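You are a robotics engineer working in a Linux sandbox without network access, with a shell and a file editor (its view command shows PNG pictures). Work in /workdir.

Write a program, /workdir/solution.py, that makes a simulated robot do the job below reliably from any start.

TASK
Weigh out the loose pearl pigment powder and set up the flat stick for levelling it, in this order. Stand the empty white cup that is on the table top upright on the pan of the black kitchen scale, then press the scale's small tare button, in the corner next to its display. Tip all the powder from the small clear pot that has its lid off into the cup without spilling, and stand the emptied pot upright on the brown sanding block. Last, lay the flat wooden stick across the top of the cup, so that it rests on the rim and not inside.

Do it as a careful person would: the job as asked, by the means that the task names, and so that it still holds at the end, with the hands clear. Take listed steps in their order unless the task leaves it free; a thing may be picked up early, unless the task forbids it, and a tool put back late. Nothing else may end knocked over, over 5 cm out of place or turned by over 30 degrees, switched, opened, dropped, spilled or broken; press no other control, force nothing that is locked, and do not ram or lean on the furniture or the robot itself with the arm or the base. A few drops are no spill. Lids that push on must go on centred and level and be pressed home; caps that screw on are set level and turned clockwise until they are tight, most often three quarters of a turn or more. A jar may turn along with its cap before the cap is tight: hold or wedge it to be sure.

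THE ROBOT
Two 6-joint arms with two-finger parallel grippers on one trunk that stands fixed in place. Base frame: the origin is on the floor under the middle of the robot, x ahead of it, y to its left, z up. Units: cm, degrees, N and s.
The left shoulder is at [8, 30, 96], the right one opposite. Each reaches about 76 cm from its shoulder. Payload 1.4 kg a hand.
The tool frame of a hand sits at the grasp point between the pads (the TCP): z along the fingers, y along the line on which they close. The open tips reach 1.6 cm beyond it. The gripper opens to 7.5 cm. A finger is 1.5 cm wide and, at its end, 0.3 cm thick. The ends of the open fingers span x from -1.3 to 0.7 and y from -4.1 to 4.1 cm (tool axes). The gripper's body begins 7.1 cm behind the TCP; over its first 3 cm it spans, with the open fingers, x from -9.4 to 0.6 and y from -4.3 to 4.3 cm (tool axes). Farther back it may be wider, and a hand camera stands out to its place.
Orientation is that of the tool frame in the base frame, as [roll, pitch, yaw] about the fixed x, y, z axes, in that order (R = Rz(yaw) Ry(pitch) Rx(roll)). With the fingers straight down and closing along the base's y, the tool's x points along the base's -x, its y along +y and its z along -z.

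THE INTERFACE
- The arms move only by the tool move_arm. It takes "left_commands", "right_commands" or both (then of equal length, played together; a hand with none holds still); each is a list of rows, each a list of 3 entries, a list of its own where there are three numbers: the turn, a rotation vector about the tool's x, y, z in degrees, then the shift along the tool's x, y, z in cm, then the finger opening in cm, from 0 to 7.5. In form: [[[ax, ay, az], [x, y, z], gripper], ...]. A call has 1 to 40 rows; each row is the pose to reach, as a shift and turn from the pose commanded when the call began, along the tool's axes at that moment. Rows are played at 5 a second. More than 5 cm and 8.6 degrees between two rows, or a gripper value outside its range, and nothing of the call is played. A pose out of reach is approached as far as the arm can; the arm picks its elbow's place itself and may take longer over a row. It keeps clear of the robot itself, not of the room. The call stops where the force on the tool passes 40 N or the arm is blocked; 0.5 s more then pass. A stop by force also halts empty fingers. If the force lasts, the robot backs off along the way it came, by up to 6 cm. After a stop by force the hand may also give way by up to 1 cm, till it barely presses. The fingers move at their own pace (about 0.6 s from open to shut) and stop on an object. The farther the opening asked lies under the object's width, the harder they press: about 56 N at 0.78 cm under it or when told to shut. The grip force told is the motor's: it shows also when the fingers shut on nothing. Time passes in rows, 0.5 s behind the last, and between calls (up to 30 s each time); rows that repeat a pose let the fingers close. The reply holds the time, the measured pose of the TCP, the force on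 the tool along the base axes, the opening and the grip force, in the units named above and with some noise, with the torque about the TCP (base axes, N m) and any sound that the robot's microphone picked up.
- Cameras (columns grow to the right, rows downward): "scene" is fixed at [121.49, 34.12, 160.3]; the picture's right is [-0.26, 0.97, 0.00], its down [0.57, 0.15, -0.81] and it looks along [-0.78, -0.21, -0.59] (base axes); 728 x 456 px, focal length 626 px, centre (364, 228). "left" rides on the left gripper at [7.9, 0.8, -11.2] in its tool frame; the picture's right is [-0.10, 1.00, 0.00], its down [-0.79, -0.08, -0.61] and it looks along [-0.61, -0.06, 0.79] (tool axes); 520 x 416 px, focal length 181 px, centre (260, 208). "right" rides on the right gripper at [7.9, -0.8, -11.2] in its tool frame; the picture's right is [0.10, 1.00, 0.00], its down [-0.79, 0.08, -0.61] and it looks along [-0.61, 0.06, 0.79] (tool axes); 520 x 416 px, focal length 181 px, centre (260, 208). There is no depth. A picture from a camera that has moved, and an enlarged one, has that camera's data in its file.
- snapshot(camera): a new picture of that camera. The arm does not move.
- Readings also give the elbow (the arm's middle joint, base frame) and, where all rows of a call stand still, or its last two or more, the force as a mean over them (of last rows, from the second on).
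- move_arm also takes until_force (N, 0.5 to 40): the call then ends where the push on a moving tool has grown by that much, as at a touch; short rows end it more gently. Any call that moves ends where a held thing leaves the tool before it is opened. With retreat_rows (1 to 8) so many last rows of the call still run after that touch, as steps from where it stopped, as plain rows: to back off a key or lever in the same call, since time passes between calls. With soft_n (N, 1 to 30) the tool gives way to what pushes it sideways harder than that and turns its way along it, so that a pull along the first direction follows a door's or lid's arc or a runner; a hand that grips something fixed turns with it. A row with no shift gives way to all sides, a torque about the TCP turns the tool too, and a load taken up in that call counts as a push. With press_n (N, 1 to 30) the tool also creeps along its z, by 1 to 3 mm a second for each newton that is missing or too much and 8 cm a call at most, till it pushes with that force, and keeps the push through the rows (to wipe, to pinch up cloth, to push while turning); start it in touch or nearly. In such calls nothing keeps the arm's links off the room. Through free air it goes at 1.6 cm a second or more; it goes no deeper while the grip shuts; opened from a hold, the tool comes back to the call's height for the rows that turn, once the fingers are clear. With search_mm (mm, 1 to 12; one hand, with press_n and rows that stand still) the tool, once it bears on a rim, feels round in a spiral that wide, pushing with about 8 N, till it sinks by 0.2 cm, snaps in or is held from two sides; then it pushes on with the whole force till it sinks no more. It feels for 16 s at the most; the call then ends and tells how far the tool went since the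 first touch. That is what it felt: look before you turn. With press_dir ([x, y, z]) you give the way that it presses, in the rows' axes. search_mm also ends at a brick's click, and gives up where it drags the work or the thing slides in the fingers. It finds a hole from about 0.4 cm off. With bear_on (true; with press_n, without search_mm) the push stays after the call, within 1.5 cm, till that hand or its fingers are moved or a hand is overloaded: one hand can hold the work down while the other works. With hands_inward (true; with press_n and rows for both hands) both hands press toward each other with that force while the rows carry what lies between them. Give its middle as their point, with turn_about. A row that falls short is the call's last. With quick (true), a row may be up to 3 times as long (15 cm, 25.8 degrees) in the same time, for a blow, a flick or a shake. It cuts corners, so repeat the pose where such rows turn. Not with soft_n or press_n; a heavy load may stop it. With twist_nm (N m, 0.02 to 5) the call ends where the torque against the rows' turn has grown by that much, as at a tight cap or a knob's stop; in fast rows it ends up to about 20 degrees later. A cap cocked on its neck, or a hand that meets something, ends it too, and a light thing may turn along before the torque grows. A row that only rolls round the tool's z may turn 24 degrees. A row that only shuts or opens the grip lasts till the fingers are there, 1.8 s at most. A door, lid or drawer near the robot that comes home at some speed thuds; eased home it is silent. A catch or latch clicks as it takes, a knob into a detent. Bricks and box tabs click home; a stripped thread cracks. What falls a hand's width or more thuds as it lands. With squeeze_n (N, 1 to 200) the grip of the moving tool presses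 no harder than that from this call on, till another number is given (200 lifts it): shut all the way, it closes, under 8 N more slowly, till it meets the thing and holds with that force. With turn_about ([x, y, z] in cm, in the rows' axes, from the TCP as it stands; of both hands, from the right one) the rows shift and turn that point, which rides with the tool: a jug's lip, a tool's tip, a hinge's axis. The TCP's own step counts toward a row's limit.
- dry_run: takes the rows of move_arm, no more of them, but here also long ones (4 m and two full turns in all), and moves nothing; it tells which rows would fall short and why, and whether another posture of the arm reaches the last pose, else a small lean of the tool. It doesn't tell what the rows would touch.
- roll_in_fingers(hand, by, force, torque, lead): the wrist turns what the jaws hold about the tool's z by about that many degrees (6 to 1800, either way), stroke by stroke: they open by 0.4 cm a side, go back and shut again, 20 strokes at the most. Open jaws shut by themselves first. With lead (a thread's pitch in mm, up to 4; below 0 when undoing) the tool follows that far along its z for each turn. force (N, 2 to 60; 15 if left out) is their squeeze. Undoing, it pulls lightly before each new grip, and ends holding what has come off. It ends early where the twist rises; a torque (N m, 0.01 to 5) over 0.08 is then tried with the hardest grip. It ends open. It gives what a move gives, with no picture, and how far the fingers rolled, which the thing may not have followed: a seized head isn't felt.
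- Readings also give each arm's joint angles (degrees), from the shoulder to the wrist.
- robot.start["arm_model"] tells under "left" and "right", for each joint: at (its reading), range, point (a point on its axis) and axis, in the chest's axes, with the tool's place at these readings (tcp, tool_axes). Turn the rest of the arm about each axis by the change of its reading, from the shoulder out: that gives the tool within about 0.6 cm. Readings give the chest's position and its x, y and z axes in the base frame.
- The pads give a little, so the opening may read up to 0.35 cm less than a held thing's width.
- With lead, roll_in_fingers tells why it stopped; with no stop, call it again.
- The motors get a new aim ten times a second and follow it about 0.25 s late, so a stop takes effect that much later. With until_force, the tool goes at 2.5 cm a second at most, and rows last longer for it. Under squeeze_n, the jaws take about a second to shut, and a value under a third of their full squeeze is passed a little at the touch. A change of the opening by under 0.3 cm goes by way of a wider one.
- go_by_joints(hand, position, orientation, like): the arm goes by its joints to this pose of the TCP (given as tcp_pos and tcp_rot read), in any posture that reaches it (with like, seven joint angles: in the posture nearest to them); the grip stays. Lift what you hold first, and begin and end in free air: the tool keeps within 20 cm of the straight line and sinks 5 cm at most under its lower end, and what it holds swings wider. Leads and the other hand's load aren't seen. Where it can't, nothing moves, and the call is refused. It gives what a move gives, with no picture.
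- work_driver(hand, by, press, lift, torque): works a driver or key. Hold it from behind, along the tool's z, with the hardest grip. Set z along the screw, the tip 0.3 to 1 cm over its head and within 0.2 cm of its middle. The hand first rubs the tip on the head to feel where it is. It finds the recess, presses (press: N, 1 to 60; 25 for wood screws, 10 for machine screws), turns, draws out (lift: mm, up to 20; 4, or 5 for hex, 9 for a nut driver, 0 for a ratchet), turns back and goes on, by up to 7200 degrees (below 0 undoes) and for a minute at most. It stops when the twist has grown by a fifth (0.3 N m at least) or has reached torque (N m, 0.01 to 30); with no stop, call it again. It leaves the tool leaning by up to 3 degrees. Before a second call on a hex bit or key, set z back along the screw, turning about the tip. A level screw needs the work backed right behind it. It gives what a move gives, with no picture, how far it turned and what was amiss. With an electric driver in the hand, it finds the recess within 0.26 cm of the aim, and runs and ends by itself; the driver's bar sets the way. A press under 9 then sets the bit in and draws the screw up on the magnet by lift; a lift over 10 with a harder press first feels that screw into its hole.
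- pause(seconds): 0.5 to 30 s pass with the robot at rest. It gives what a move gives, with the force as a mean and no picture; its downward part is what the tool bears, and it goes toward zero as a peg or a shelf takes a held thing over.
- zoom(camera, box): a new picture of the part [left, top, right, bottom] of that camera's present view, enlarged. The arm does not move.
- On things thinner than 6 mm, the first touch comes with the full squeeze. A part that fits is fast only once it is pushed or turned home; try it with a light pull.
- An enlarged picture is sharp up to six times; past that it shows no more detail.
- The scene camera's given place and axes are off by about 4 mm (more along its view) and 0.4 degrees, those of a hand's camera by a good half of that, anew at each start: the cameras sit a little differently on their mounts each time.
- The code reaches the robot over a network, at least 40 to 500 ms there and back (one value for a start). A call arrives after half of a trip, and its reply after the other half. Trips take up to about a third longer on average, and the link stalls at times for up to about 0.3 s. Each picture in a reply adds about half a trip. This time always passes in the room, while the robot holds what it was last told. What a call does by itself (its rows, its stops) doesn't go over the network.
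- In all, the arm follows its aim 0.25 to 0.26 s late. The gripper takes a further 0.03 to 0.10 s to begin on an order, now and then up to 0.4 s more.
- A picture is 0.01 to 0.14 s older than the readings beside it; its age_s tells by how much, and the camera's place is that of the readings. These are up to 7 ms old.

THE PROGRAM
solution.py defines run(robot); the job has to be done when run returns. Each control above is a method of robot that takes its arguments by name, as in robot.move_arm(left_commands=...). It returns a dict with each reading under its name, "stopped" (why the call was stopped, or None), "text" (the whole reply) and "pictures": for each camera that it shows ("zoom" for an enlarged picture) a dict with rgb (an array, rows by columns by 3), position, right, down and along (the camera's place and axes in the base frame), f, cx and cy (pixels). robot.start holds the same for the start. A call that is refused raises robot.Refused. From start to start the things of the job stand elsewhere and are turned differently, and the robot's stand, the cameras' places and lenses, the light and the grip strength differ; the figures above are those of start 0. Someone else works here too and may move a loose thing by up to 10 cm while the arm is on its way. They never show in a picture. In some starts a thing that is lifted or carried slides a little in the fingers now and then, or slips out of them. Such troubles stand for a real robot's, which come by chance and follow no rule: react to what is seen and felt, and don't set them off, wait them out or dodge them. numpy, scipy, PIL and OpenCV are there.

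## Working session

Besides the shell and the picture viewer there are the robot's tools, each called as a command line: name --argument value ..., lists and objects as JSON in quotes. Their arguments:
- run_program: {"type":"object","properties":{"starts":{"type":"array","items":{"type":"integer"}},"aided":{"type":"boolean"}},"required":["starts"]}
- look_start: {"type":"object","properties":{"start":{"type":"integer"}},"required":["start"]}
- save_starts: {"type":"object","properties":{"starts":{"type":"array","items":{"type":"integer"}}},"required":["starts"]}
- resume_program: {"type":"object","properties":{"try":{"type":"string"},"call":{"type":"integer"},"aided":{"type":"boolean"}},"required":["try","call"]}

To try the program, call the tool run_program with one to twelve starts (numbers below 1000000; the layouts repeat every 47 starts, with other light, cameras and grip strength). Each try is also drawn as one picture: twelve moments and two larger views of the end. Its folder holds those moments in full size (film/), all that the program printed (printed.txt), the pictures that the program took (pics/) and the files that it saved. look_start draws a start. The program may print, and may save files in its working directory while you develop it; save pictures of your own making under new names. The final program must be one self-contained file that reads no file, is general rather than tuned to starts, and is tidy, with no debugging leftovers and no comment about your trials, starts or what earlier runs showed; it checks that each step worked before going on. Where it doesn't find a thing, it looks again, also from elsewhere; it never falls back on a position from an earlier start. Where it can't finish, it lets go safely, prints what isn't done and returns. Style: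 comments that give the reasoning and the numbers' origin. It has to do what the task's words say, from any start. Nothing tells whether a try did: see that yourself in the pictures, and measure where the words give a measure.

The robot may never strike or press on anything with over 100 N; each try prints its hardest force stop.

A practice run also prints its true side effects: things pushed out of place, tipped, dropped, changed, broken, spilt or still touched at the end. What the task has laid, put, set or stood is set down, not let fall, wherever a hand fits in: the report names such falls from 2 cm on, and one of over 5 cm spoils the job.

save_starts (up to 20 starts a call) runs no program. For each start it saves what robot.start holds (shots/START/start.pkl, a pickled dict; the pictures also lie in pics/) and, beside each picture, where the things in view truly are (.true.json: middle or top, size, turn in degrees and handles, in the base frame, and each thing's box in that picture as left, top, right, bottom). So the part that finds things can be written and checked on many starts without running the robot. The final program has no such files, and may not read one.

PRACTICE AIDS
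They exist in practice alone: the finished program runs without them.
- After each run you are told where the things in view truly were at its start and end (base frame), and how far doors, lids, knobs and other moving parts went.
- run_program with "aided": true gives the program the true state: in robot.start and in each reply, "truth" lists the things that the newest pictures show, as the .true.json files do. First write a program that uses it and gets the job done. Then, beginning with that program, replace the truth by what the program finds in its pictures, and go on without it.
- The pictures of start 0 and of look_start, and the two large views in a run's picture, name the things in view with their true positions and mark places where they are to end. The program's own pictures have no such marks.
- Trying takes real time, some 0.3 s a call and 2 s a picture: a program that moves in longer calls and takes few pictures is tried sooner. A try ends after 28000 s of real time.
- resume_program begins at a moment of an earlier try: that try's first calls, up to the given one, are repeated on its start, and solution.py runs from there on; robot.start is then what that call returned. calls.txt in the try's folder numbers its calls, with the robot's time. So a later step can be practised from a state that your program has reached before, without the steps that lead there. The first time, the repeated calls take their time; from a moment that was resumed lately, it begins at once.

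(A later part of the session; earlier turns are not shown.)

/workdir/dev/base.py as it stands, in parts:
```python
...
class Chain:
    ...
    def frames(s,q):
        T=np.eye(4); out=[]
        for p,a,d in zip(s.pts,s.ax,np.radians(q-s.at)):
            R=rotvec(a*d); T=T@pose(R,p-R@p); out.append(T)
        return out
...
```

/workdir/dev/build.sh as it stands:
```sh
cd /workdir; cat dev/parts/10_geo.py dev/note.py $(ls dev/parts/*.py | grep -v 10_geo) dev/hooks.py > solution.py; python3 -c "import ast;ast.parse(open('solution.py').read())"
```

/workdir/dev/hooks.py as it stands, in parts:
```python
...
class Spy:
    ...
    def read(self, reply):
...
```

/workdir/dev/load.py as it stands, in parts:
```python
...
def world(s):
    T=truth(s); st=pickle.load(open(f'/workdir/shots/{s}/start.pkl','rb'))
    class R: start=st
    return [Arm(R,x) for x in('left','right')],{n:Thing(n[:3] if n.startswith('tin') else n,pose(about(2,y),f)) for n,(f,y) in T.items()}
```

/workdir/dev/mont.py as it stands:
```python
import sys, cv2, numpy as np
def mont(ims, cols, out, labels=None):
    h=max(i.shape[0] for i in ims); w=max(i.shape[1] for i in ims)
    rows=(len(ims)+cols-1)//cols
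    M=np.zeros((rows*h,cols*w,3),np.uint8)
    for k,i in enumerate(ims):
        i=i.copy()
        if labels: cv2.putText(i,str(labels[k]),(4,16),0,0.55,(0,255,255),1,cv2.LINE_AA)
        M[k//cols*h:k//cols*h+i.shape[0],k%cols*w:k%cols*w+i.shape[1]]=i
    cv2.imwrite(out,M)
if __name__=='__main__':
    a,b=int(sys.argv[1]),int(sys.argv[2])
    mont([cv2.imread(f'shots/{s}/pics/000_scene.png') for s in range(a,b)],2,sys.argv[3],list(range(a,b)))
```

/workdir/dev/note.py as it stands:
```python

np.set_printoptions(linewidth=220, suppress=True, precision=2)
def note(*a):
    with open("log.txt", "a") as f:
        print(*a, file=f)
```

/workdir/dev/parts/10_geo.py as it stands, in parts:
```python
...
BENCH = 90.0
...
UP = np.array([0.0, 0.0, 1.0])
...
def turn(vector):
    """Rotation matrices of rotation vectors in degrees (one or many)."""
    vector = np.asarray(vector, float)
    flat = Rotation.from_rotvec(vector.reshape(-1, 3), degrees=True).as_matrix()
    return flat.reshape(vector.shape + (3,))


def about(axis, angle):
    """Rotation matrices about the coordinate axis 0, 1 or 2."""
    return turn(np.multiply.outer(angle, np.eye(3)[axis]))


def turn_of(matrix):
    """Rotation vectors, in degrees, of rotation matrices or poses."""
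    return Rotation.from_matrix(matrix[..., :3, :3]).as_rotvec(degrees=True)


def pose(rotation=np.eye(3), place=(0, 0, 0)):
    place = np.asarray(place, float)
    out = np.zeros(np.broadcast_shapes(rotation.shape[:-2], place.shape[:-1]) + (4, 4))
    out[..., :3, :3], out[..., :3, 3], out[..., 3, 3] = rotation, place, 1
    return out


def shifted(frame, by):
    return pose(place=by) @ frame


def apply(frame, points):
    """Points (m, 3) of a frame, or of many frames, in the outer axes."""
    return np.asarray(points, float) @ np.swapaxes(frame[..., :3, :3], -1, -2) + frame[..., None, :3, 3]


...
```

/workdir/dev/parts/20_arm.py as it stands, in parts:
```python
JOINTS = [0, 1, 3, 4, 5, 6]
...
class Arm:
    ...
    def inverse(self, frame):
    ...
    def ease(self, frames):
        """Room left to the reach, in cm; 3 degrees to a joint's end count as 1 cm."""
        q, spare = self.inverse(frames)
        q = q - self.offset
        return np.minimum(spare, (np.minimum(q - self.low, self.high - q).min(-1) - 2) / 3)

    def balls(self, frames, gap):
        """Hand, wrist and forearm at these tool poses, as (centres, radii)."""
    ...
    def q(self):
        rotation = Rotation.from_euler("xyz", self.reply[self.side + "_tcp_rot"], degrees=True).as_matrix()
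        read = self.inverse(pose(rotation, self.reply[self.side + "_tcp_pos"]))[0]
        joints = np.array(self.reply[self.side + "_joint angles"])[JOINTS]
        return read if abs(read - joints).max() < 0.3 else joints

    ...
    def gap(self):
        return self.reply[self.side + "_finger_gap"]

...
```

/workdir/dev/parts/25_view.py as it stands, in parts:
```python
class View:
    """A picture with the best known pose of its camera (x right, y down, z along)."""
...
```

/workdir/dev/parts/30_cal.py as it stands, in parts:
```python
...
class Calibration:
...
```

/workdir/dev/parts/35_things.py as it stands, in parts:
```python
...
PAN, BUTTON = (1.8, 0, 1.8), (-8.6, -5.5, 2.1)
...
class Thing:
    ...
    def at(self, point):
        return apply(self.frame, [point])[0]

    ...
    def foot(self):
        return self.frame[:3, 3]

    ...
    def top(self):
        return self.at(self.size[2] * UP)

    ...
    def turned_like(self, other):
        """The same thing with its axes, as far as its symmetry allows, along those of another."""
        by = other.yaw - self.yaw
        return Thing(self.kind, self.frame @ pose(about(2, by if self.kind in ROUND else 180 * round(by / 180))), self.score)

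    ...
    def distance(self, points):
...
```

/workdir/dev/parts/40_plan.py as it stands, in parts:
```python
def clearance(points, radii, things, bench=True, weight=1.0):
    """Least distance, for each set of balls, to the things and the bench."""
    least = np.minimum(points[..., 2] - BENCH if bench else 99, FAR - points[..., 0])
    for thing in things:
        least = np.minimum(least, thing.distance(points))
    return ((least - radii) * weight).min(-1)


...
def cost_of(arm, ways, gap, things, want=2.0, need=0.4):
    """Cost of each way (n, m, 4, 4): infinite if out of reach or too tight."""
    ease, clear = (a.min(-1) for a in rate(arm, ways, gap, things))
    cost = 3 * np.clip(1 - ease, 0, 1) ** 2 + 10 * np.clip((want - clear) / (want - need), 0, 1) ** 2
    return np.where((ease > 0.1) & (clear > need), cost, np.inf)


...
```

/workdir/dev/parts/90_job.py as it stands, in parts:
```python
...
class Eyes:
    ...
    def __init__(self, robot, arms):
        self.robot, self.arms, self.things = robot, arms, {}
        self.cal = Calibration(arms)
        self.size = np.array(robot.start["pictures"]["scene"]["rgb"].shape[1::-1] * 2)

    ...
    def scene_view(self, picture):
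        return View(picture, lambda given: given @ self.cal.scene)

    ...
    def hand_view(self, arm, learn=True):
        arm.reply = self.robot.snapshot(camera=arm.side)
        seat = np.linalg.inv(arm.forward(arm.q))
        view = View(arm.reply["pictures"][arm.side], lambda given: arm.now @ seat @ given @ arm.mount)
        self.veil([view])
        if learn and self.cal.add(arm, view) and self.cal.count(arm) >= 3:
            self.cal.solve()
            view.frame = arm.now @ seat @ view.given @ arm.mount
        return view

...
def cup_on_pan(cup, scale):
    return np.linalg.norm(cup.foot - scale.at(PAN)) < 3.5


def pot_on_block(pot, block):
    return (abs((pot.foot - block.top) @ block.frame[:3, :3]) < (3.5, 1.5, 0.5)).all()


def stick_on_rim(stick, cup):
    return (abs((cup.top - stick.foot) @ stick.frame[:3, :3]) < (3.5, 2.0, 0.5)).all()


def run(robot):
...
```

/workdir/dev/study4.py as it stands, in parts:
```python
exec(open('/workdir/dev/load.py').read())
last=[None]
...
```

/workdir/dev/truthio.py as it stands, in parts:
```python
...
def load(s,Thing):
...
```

```bash
cd /workdir && python3 - <<'E'
p='dev/parts/90_job.py'; s=open(p).read()
s=s.replace('''        arm.reply = self.robot.snapshot(camera=arm.side)
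''','''        picture = self.robot.snapshot(camera=arm.side)["pictures"][arm.side]
''').replace('View(arm.reply["pictures"][arm.side], lambda','View(picture, lambda')
open(p,'w').write(s)
E
cat > dev/mock.py <<'E'
# kinematic mock with true-state perception: tests the flow only.  usage: mock.py start [event]
import sys,os
exec(open('/workdir/dev/load.py').read()); exec(compile(open('/workdir/dev/parts/90_job.py').read(),'90_job.py','exec'))
V=os.environ.get('V')
def note(*a):
    if V and 'settle' not in str(a[0]): print(*a)
s=int(sys.argv[1]); event=sys.argv[2] if len(sys.argv)>2 else ''
arms,W=world(s); W['tin 1']=W.pop('tinL'); W['tin 2']=W.pop('tinR'); A={a.side:a for a in arms}
class Refused(Exception): pass
class Robot:
    Refused=Refused
    start=arms[0].robot.start; t=0; pics=0; calls=0; held=None; done=False; low=9
    T={a.side:a.now for a in arms}; gap={'left':7.5,'right':7.5}
    def reply(s,stopped=None,text=''):
        r=dict(s.start,stopped=stopped,text=text,clock=s.t)
        for k,T in s.T.items():
            r[k+'_tcp_pos']=T[:3,3]; r[k+'_tcp_rot']=Rotation.from_matrix(T[:3,:3]).as_euler('xyz',degrees=True); q=np.zeros(7); q[JOINTS]=A[k].inverse(T)[0]; r[k+'_joint angles']=q; r[k+'_finger_gap']=s.gap[k]
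        return r
    def drop(s):
        t=W[s.held[0]]; z=max([BENCH]+[o.top[2] for n,o in W.items() if o is not t and o.top[2]<t.foot[2]+.3 and o.distance(t.foot*(1,1,0)+(o.top[2]-.05)*UP)<0])
        print('  release',s.held[0],t.foot,'fall %.1f'%(t.foot[2]-z)); W[s.held[0]]=Thing(t.kind,pose(about(2,t.yaw),(*t.foot[:2],z))); s.held=None
    def move_arm(s,left_commands=None,right_commands=None,**o):
        s.calls+=1; text=''
        for k,C in (('left',left_commands),('right',right_commands)):
            if not C: continue
            assert len(C)<=40; T0=s.T[k]; s.t+=(len(C)*.2+.7)/(2 if left_commands and right_commands else 1)
            for r,p,g in C:
                T=T0@pose(turn(r),p); d=np.linalg.inv(s.T[k])@T; assert np.linalg.norm(d[:3,3])<=5 and np.linalg.norm(turn_of(d))<=8.6
                if A[k].ease(T)<-.7: print('  out of reach',k,A[k].ease(T),T[:3,3])
                s.T[k]=T
                if s.held and s.held[1]==k:
                    W[s.held[0]]=Thing(s.held[0],T@s.held[2])
                    if g>s.gap[k]+.2: s.drop(); s.gap[k]=g
                    elif event=='slip'+s.held[0] and not s.done and np.linalg.norm(T[:3,3]-s.held[3])>float(sys.argv[3]): s.done=True; s.drop(); s.gap[k]=0; return s.reply('left the tool')
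                else:
                    if g==0 and s.gap[k]>0:
                        for n,w in (('cup',.5),('pot',5.3),('stick',0.02)):
                            if W[n].distance(T[:3,3])<.6: s.held=(n,k,np.linalg.inv(T)@W[n].frame,T[:3,3]); g=w
                    s.gap[k]=g
                if event.startswith('move') and not s.done and s.calls>20 and np.linalg.norm(T[:3,3]-W[event[4:]].top)<20:
                    s.done=True; W[event[4:]]=Thing(event[4:],shifted(W[event[4:]].frame,np.array(eval(sys.argv[3]))))
                if np.linalg.norm(apply(T,[(.2,0,1.6)])[0]-W['scale'].at(BUTTON))<.5: text='heard: click'
                if s.calls>2:
                    c=clearance(*A[k].balls(T,s.gap[k]),[t for n,t in W.items() if t.distance(T[:3,3])>2.5 and not(s.held and s.held[0]==n)]); s.low=min(s.low,c)
        return s.reply(text=text)
    def zoom(s,camera,box): s.pics+=1; assert min(box)>=0; return {'pictures':{'zoom':s.start['pictures']['scene']}}
    def snapshot(s,camera): s.pics+=1; return {'pictures':{camera:s.start['pictures'][camera]}}
def search(kind,centre,radius,views,others):
    return [Thing(kind,t.frame,.5) for n,t in W.items() if t.kind==kind and np.linalg.norm((t.foot-centre)[:2])<radius and not any(o.kind==kind and np.linalg.norm(o.foot-t.foot)<2 for o in others)]
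def refine(kind,frame,views,spread): return Thing(kind,W[kind].frame,.5 if np.linalg.norm(W[kind].foot-frame[:3,3])<1 else -1).turned_like(Thing(kind,frame))
def likeness(kind,frames,views,coarse=0): return np.array([.5 if np.linalg.norm(W[kind].foot-frames[0][:3,3])<1 else -.2]),np.ones(1)
Calibration.add=lambda *a:True; Calibration.count=lambda *a:5; Calibration.solve=lambda *a:0
BenchMap=lambda v:0
View.cover=lambda *a:0
R=Robot(); run(R); print(s,event,'t %.0f calls %d pics %d least %.1f'%(R.t,R.calls,R.pics,R.low),cup_on_pan(W['cup'],W['scale']),pot_on_block(W['pot'],W['block']),stick_on_rim(W['stick'],W['cup']))
E
for s in 1 5 14 33; do python3 dev/mock.py $s 2>&1 | tail -8; done; cat runs/010_start1/log.txt | cut -c1-200
```

```text
  release cup [ 52.59 -12.54  93.14] fall 1.3
  release pot [ 56.44 -28.72 102.46] fall 0.7
  release pot [ 51.35 -42.65  93.71] fall 0.7
  release stick [ 52.31 -13.06 101.98] fall 0.7
1  t 304 calls 115 pics 69 least 0.2 True True True
  release cup [57.53  9.32 92.  ] fall 0.2
  release pot [ 61.21  -6.73 102.54] fall 0.7
  release pot [ 49.21 -25.78  93.95] fall 1.0
  release stick [ 57.58   8.73 101.99] fall 0.7
5  t 303 calls 115 pics 69 least 0.3 True True True
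  release cup [52.6   0.97 92.55] fall 0.7
  release pot [ 56.12 -14.69 102.53] fall 0.7
  release pot [ 40.64 -25.65  93.72] fall 0.7
  release stick [ 52.56   0.39 101.98] fall 0.7
14  t 300 calls 110 pics 69 least 0.4 True True True
  release cup [47.73 34.57 92.62] fall 0.8
  release pot [ 48.67  17.6  102.39] fall 0.6
  release pot [47.51 -2.85 92.96] fall -0.0
  release stick [ 47.95  34.31 102.16] fall 0.9
33  t 258 calls 101 pics 69 least 0.9 True True True
seek tin 1 [(array([ 56.37, -29.21,  90.  ]), 0.43)] [0.43, 0.43, 0.36, 0.35, 0.13, 0.08]
     #1 call 6 t=7 err 
seek tin 2 [(array([49.29, 12.99, 90.  ]), 0.35)] [0.35, 0.22, 0.13, 0.11, 0.08, 0.08]
     #2 call 6 t=7 err 
seek cup [(array([74.09,  1.97, 90.  ]), 0.46)] [0.46, 0.24, 0.22, 0.18, 0.15, 0.11]
     #3 call 6 t=7 err [1.39 0.17 0.05]
seek scale [(array([ 52.25, -11.98,  90.  ]), 0.45)] [0.45, -0.02, -0.05, -0.07, -0.08, -0.09]
     #4 call 6 t=7 err [1.25 0.22 0.  ]
seek stick [(array([ 49.31,  12.84, 101.8 ]), 0.53)] [0.53, 0.34, 0.2, 0.17, 0.11, 0.08]
     #5 call 6 t=7 err [1.31 0.04 0.  ]
seek block [(array([ 52.45, -42.03,  90.  ]), 0.49)] [0.49, 0.48, 0.3, 0.28, 0.05, 0.05]
     #6 call 6 t=7 err [1.25 0.37 0.  ]
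seek lid [(array([ 43.3 , -29.04,  90.  ]), 0.54)] [0.54, 0.22, 0.15, 0.07, 0.06, -0.03]
     #7 call 6 t=7 err [1.3  0.16 0.05]
seek pot [(array([ 57.53, -28.71, 101.8 ]), 0.29)] [0.29, 0.16, 0.16, 0.12, 0.02, -0.02]
     #8 call 6 t=7 err [ 1.33 -0.11  0.  ]
route left [40.31  0.   10.99] [21.44 11.04]
Traceback (most recent call last):
  File "solution.py", line 1336, in run
    _run(Spy(robot))
    ~~~~^^^^^^^^^^^^
  File "solution.py", line 1278, in run
    job.prepare()
    ~~~~~~~~~~~^^
  File "solution.py", line 1051, in prepare
    list(self.overhead(arm, [(0, 36, 0, 0), (-12, 44, -30, -70), (-10, 60, 0, -85), (-8, 38, -35, 20),
    ~~~~^^^^^^^^^^^^^^^^^^^^^^^^^^^^^^^^^^^^^^^^^^^^^^^^^^^^^^^^^^^^^^^^^^^^^^^^^^^^^^^^^^^^^^^^^^^^^^
  File "solution.py", line 1041, in overhead
    yield self.eyes.hand_view(arm)
          ~~~~~~~~~~~~~~~~~~~^^^^^
  File "solution.py", line 963, in hand_view
    seat = np.linalg.inv(arm.forward(arm.q))
                                     ^^^^^
  File "solution.py", line 196, in q
    rotation = Rotation.from_euler("xyz", self.reply[self.side + "_tcp_rot"], degrees=True).as_matrix()
                                          ~~~~~~~~~~^^^^^^^^^^^^^^^^^^^^^^^^
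KeyError: 'left_tcp_rot'

END cpu 11.417778206
```

```bash
cd /workdir && bash dev/build.sh; wc -l dev/parts/* solution.py
```

```text
    84 dev/parts/10_geo.py
   181 dev/parts/20_arm.py
   102 dev/parts/25_view.py
   145 dev/parts/30_cal.py
   184 dev/parts/35_things.py
   171 dev/parts/40_plan.py
    55 dev/parts/42_pour.py
   359 dev/parts/90_job.py
  1339 solution.py
  2620 total
```

run_program --starts '[1,5,14,33]' --aided true

```text
start 1: the program ran to its end; ended at 201 s after 88 calls; force stops 0; side effects: pearl pot is still touched; picture: runs/011_start1/film.png
truly, at the start (base frame, cm): mixing cup middle [72.7, 1.8, 94.7], turned -8.0 degrees; kitchen scale pan top [52.8, -12.2, 91.8], turned -90.0 degrees; kitchen scale tare button middle [42.4, -17.7, 91.9], slid to -0.0 (shut 0.0, open 0.2); pearl pigment pot middle [56.2, -28.6, 104.0], turned 143.0 degrees; sanding block middle [51.2, -42.4, 91.5], turned -138.0 degrees; stir stick middle [48.0, 12.8, 101.9], turned -105.0 degrees; lid middle [42.0, -29.2, 90.5], turned -90.0 degrees; gloss paint tin middle [48.0, 12.8, 95.9], turned -90.0 degrees; gloss paint tin middle [55.0, -29.2, 95.9], turned -90.0 degrees; kitchen scale middle [51.0, -12.2, 90.9], turned -90.0 degrees; glove drawer middle [56.4, -10.5, 76.5], slid to 0.0 (shut 0.0, open 38.0); clamp drawer middle [56.5, 50.2, 76.5], slid to 0.0 (shut 0.0, open 38.0); mixing drawer middle [56.5, -61.8, 76.5], slid to 0.0 (shut 0.0, open 38.0)
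truly, at the end (base frame, cm): mixing cup middle [52.8, -12.3, 96.5], turned -13.0 degrees; kitchen scale pan top [52.8, -12.2, 91.8], turned -90.0 degrees; kitchen scale tare button middle [42.4, -17.7, 91.9], slid to -0.0 (shut 0.0, open 0.2); pearl pigment pot middle [51.9, -15.4, 106.0], turned -168.0 degrees; sanding block middle [51.2, -42.4, 91.5], turned -138.0 degrees; stir stick middle [48.0, 12.8, 101.9], turned -105.0 degrees; kitchen scale middle [51.0, -12.2, 90.9], turned -90.0 degrees; gloss paint tin middle [55.0, -29.2, 95.9], turned -90.0 degrees; lid middle [42.0, -29.2, 90.5], turned -90.0 degrees; glove drawer middle [56.4, -10.5, 76.5], slid to 0.0 (shut 0.0, open 38.0); gloss paint tin middle [48.0, 12.8, 95.9], turned -90.0 degrees; short tape strip middle [92.4, 4.6, 108.3], turned 12.0 degrees
truly, parts that move: kitchen scale tare button slides from 0 (shut) to 2 (open) mm: -0 at the start, -0 to 2 on the way, -0 at the end; glove drawer slides from 0 (shut) to 380 (open) mm: 0 at the start, 0 to 0 on the way, 0 at the end; clamp drawer slides from 0 (shut) to 380 (open) mm: 0 at the start, 0 to 0 on the way, 0 at the end; mixing drawer slides from 0 (shut) to 380 (open) mm: 0 at the start, 0 to 0 on the way, 0 at the end
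.py", line 1281, in run
    job.pour()
    ~~~~~~~~^^
  File "solution.py", line 1242, in pour
    there = self.still_there("cup", views, 1.5)
  File "solution.py", line 1086, in still_there
    raise Trouble("the %s is gone from its place" % name)
<run_path>.Trouble: the cup is gone from its place

start 5: the program ran to its end; ended at 183 s after 89 calls; force stops 0; side effects: pearl pot is still touched; picture: runs/011_start5/film.png
truly, at the start (base frame, cm): mixing cup middle [66.0, 25.5, 94.7], turned -90.0 degrees; kitchen scale pan top [57.8, 9.5, 91.8], turned -90.0 degrees; kitchen scale tare button middle [47.4, 4.0, 91.9], slid to -0.0 (shut 0.0, open 0.2); pearl pigment pot middle [61.3, -6.4, 104.0], turned -88.0 degrees; sanding block middle [49.1, -25.5, 91.5], turned -168.0 degrees; stir stick middle [53.0, 34.5, 101.9], turned -105.0 degrees; gloss paint tin middle [53.0, 34.5, 95.9], turned -90.0 degrees; lid middle [47.0, -7.5, 90.5], turned -90.0 degrees; kitchen scale middle [56.0, 9.5, 90.9], turned -90.0 degrees; gloss paint tin middle [60.0, -7.5, 95.9], turned -90.0 degrees; glove drawer middle [61.4, -5.5, 76.5], slid to 0.0 (shut 0.0, open 38.0); clamp drawer middle [61.5, 55.2, 76.5], slid to 0.0 (shut 0.0, open 38.0); mixing drawer middle [61.5, -56.8, 76.5], slid to 0.0 (shut 0.0, open 38.0)
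truly, at the end (base frame, cm): mixing cup middle [58.0, 9.2, 96.5], turned -93.0 degrees; kitchen scale pan top [57.8, 9.5, 91.8], turned -90.0 degrees; pearl pigment pot middle [56.3, 6.6, 106.0], turned -46.0 degrees; sanding block middle [49.1, -25.5, 91.5], turned -168.0 degrees; stir stick middle [53.0, 34.5, 101.9], turned -105.0 degrees; kitchen scale middle [56.0, 9.5, 90.9], turned -90.0 degrees; gloss paint tin middle [60.0, -7.5, 95.9], turned -90.0 degrees; lid middle [47.0, -7.5, 90.5], turned -90.0 degrees; gloss paint tin middle [53.0, 34.5, 95.9], turned -90.0 degrees
truly, parts that move: kitchen scale tare button slides from 0 (shut) to 2 (open) mm: -0 at the start, -0 to 2 on the way, -0 at the end; glove drawer slides from 0 (shut) to 380 (open) mm: 0 at the start, 0 to 0 on the way, 0 at the end; clamp drawer slides from 0 (shut) to 380 (open) mm: 0 at the start, 0 to 0 on the way, 0 at the end; mixing drawer slides from 0 (shut) to 380 (open) mm: 0 at the start, 0 to 0 on the way, 0 at the end
.py", line 1281, in run
    job.pour()
    ~~~~~~~~^^
  File "solution.py", line 1242, in pour
    there = self.still_there("cup", views, 1.5)
  File "solution.py", line 1086, in still_there
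    raise Trouble("the %s is gone from its place" % name)
<run_path>.Trouble: the cup is gone from its place

start 14: the program ran to its end; ended at 243 s after 128 calls; force stops 0; side effects: none; picture: runs/011_start14/film.png
truly, at the start (base frame, cm): mixing cup middle [68.0, 18.0, 94.7], turned 170.0 degrees; kitchen scale pan top [52.8, 1.1, 91.8], turned -90.0 degrees; kitchen scale tare button middle [42.4, -4.4, 91.9], slid to -0.0 (shut 0.0, open 0.2); pearl pigment pot middle [56.1, -14.5, 104.0], turned 88.0 degrees; sanding block middle [40.7, -25.5, 91.5], turned 14.0 degrees; stir stick middle [48.0, 26.1, 101.9], turned -105.0 degrees; gloss paint tin middle [48.0, 26.1, 95.9], turned -90.0 degrees; lid middle [42.0, -15.9, 90.5], turned -90.0 degrees; clamp drawer middle [56.5, 50.2, 76.5], slid to 0.0 (shut 0.0, open 38.0); gloss paint tin middle [55.0, -15.9, 95.9], turned -90.0 degrees; mixing drawer middle [56.5, -61.8, 76.5], slid to 0.0 (shut 0.0, open 38.0); glove drawer middle [56.4, -10.5, 76.5], slid to 0.0 (shut 0.0, open 38.0); kitchen scale middle [51.0, 1.1, 90.9], turned -90.0 degrees
truly, at the end (base frame, cm): mixing cup middle [53.0, 1.1, 96.5], turned 172.0 degrees; pearl pigment pot middle [56.1, -14.5, 104.0], turned 88.0 degrees; sanding block middle [40.7, -25.5, 91.5], turned 14.0 degrees; stir stick middle [48.0, 26.1, 101.9], turned -105.0 degrees; gloss paint tin middle [55.0, -15.9, 95.9], turned -90.0 degrees; kitchen scale middle [51.0, 1.1, 90.9], turned -90.0 degrees; lid middle [42.0, -15.9, 90.5], turned -90.0 degrees; glove drawer middle [56.4, -10.5, 76.5], slid to 0.0 (shut 0.0, open 38.0); gloss paint tin middle [48.0, 26.1, 95.9], turned -90.0 degrees
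truly, parts that move: kitchen scale tare button slides from 0 (shut) to 2 (open) mm: -0 at the start, -0 to 1.6 on the way, -0 at the end; clamp drawer slides from 0 (shut) to 380 (open) mm: 0 at the start, 0 to 0 on the way, 0 at the end; mixing drawer slides from 0 (shut) to 380 (open) mm: 0 at the start, 0 to 0 on the way, 0 at the end; glove drawer slides from 0 (shut) to 380 (open) mm: 0 at the start, 0 to 0 on the way, 0 at the end
e 1232, in pour
    self.take("pot", Grip("pour"), lambda *given: plan(*given)[0])
    ~~~~~~~~~^^^^^^^^^^^^^^^^^^^^^^^^^^^^^^^^^^^^^^^^^^^^^^^^^^^^^
  File "solution.py", line 1107, in take
    raise Trouble("the %s could not be picked up" % name)
<run_path>.Trouble: the pot could not be picked up

start 33: the program ran to its end; ended at 188 s after 86 calls; force stops 0; side effects: pearl pot is still touched; picture: runs/011_start33/film.png
truly, at the start (base frame, cm): mixing cup middle [69.7, 48.6, 94.7], turned -79.0 degrees; kitchen scale pan top [47.8, 34.7, 91.8], turned -90.0 degrees; kitchen scale tare button middle [37.4, 29.2, 91.9], slid to -0.0 (shut 0.0, open 0.2); pearl pigment pot middle [48.4, 17.8, 104.0], turned -120.0 degrees; sanding block middle [47.6, -2.8, 91.5], turned -66.0 degrees; stir stick middle [43.0, 59.7, 101.9], turned -105.0 degrees; gloss paint tin middle [43.0, 59.7, 95.9], turned -90.0 degrees; kitchen scale middle [46.0, 34.7, 90.9], turned -90.0 degrees
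truly, at the end (base frame, cm): mixing cup middle [47.4, 34.8, 96.5], turned -83.0 degrees; kitchen scale tare button middle [37.4, 29.2, 91.9], slid to -0.0 (shut 0.0, open 0.2); pearl pigment pot middle [46.7, 31.6, 106.1], turned -68.0 degrees; sanding block middle [47.6, -2.8, 91.5], turned -66.0 degrees; stir stick middle [43.0, 59.7, 101.9], turned -105.0 degrees; kitchen scale middle [46.0, 34.7, 90.9], turned -90.0 degrees; gloss paint tin middle [50.0, 17.7, 95.9], turned -90.0 degrees; lid middle [37.0, 17.7, 90.5], turned -90.0 degrees; glove drawer middle [51.4, 34.5, 76.5], slid to 0.0 (shut 0.0, open 38.0); gloss paint tin middle [43.0, 59.7, 95.9], turned -90.0 degrees
truly, parts that move: kitchen scale tare button slides from 0 (shut) to 2 (open) mm: -0 at the start, -0 to 2 on the way, -0 at the end; glove drawer slides from 0 (shut) to 380 (open) mm: 0 at the start, 0 to 0 on the way, 0 at the end; mixing drawer slides from 0 (shut) to 380 (open) mm: 0 at the start, 0 to 0 on the way, 0 at the end; tape tail turns from -8 (shut) to 120 (open) degrees: 0 at the start, 0 to 0 on the way, 0 at the end
.py", line 1281, in run
    job.pour()
    ~~~~~~~~^^
  File "solution.py", line 1242, in pour
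    there = self.still_there("cup", views, 1.5)
  File "solution.py", line 1086, in still_there
    raise Trouble("the %s is gone from its place" % name)
<run_path>.Trouble: the cup is gone from its place
```

```bash
cd /workdir; ls runs | tail -20; wc -l dev/parts/* dev/*.py; cat runs/011_start14/log.txt | cut -c1-220 | tail -70
```

```text
007_start8
008_start7
009_start1
009_start14
009_start21
009_start23
009_start27
009_start33
009_start35
009_start37
009_start46
009_start5
010_start1
010_start14
010_start33
010_start5
011_start1
011_start14
011_start33
011_start5
    84 dev/parts/10_geo.py
   181 dev/parts/20_arm.py
   102 dev/parts/25_view.py
   145 dev/parts/30_cal.py
   184 dev/parts/35_things.py
   171 dev/parts/40_plan.py
    55 dev/parts/42_pour.py
   359 dev/parts/90_job.py
    79 dev/base.py
    31 dev/cal.py
    11 dev/col.py
    31 dev/ex2.py
    30 dev/ex3.py
    53 dev/hooks.py
   171 dev/job_old.py
    27 dev/lag.py
    31 dev/load.py
    55 dev/mock.py
    13 dev/mont.py
     5 dev/note.py
    22 dev/ov.py
    13 dev/pm.py
    24 dev/probe_views.py
    89 dev/reg.py
    27 dev/study1.py
    31 dev/study2.py
    19 dev/study3.py
    22 dev/study4.py
    19 dev/t1.py
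    11 dev/t2.py
     3 dev/t3.py
    11 dev/t4.py
    18 dev/tab.py
    11 dev/truthio.py
  2138 total
     #25 call 79 t=183 err [0.11 0.52 0.  ]
seek pot [(array([ 56.14, -14.14, 101.8 ]), 0.31)] [0.31, 0.22, 0.09, 0.08, 0.04, -0.07]
     #26 call 81 t=187 err [0.04 0.36 0.  ]
plan -58.85641257506348 left of 6
route left [0.97 0.   3.45] [3.83 3.45]
no match left
seek pot [(array([ 55.28, -13.51, 101.8 ]), 0.11)] [0.11, 0.02, 0.01, 0.0, 0.0, -0.0]
     #27 call 84 t=189 err [-0.82  0.99  0.  ]
  settle 0 [0.05 0.01 0.15]
seek pot [(array([ 56.14, -14.11, 101.8 ]), 0.36)] [0.36, 0.02, -0.04, -0.05, -0.05, -0.06]
     #28 call 88 t=194 err [0.04 0.39 0.  ]
seek pot [(array([ 56.14, -14.15, 101.8 ]), 0.28)] [0.28, 0.2, 0.07, 0.04, -0.03, -0.04]
     #29 call 90 t=198 err [0.04 0.35 0.  ]
plan -58.85651508648259 left of 6
route left [1.15 0.   3.45] [3.75 3.45]
no match left
seek pot [(array([ 55.44, -13.55, 101.8 ]), 0.07)] [0.07, 0.02, 0.01, 0.01, 0.0, -0.0]
     #30 call 93 t=200 err [-0.66  0.95  0.  ]
  settle 0 [-0.1  -0.06  0.01]
seek pot [(array([ 56.2 , -13.97, 101.8 ]), 0.37)] [0.37, 0.0, -0.02, -0.03, -0.06, -0.08]
     #31 call 97 t=204 err [0.1  0.53 0.  ]
seek pot [(array([ 56.15, -14.15, 101.8 ]), 0.29)] [0.29, 0.2, 0.07, 0.06, -0.04, -0.05]
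     #32 call 99 t=208 err [0.05 0.35 0.  ]
plan -58.85578197476307 left of 6
route left [1.06 0.   3.45] [3.68 3.45]
no match left
seek pot [(array([ 55.6 , -13.37, 101.8 ]), 0.07)] [0.07, 0.02, 0.01, -0.0, -0.01, -0.06]
     #33 call 102 t=210 err [-0.5   1.13  0.  ]
  settle 0 [0.12 0.08 0.28]
  settle 1 [-0.09 -0.12  0.15]
  settle 2 [0.04 0.04 0.03]
seek pot [(array([ 56.14, -14.13, 101.8 ]), 0.37)] [0.37, 0.02, -0.0, -0.04, -0.07, -0.09]
     #34 call 108 t=217 err [0.04 0.37 0.  ]
seek pot [(array([ 56.13, -14.13, 101.8 ]), 0.28)] [0.28, 0.19, 0.11, -0.01, -0.02, -0.05]
     #35 call 110 t=221 err [0.03 0.37 0.  ]
plan -58.85746466303343 left of 6
route left [1.19 0.   3.44] [3.43 3.45]
no match left
seek pot [(array([ 55.19, -13.84, 101.8 ]), 0.13)] [0.13, 0.03, 0.01, 0.0, -0.0, -0.04]
     #36 call 113 t=223 err [-0.91  0.66  0.  ]
  settle 0 [0.06 0.07 0.14]
seek pot [(array([ 56.19, -14.05, 101.8 ]), 0.34)] [0.34, -0.0, -0.05, -0.06, -0.07, -0.09]
     #37 call 117 t=228 err [0.09 0.45 0.  ]
seek pot [(array([ 56.11, -14.14, 101.8 ]), 0.34)] [0.34, 0.2, 0.05, -0.02, -0.04, -0.04]
     #38 call 119 t=232 err [0.01 0.36 0.  ]
plan -58.857933964707215 left of 6
route left [1.16 0.   3.45] [3.8  3.45]
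no match left
seek pot [(array([ 55.63, -13.26, 101.8 ]), 0.12)] [0.12, 0.01, 0.0, 0.0, -0.01, -0.04]
     #39 call 122 t=234 err [-0.47  1.24  0.  ]
  settle 0 [-0.03 -0.05 -0.04]
seek pot [(array([ 56.15, -14.03, 101.8 ]), 0.41)] [0.41, 0.05, 0.02, -0.04, -0.06, -0.07]
     #40 call 126 t=239 err [0.05 0.47 0.  ]
seek pot [(array([ 56.11, -14.11, 101.8 ]), 0.27)] [0.27, 0.22, 0.1, 0.04, -0.02, -0.03]
     #41 call 128 t=243 err [0.01 0.39 0.  ]
Traceback (most recent call last):
  File "solution.py", line 1336, in run
    _run(Spy(robot))
    ~~~~^^^^^^^^^^^^
  File "solution.py", line 1281, in run
    job.pour()
    ~~~~~~~~^^
  File "solution.py", line 1232, in pour
    self.take("pot", Grip("pour"), lambda *given: plan(*given)[0])
    ~~~~~~~~~^^^^^^^^^^^^^^^^^^^^^^^^^^^^^^^^^^^^^^^^^^^^^^^^^^^^^
  File "solution.py", line 1107, in take
    raise Trouble("the %s could not be picked up" % name)
<run_path>.Trouble: the pot could not be picked up

END cpu 35.365869435
```

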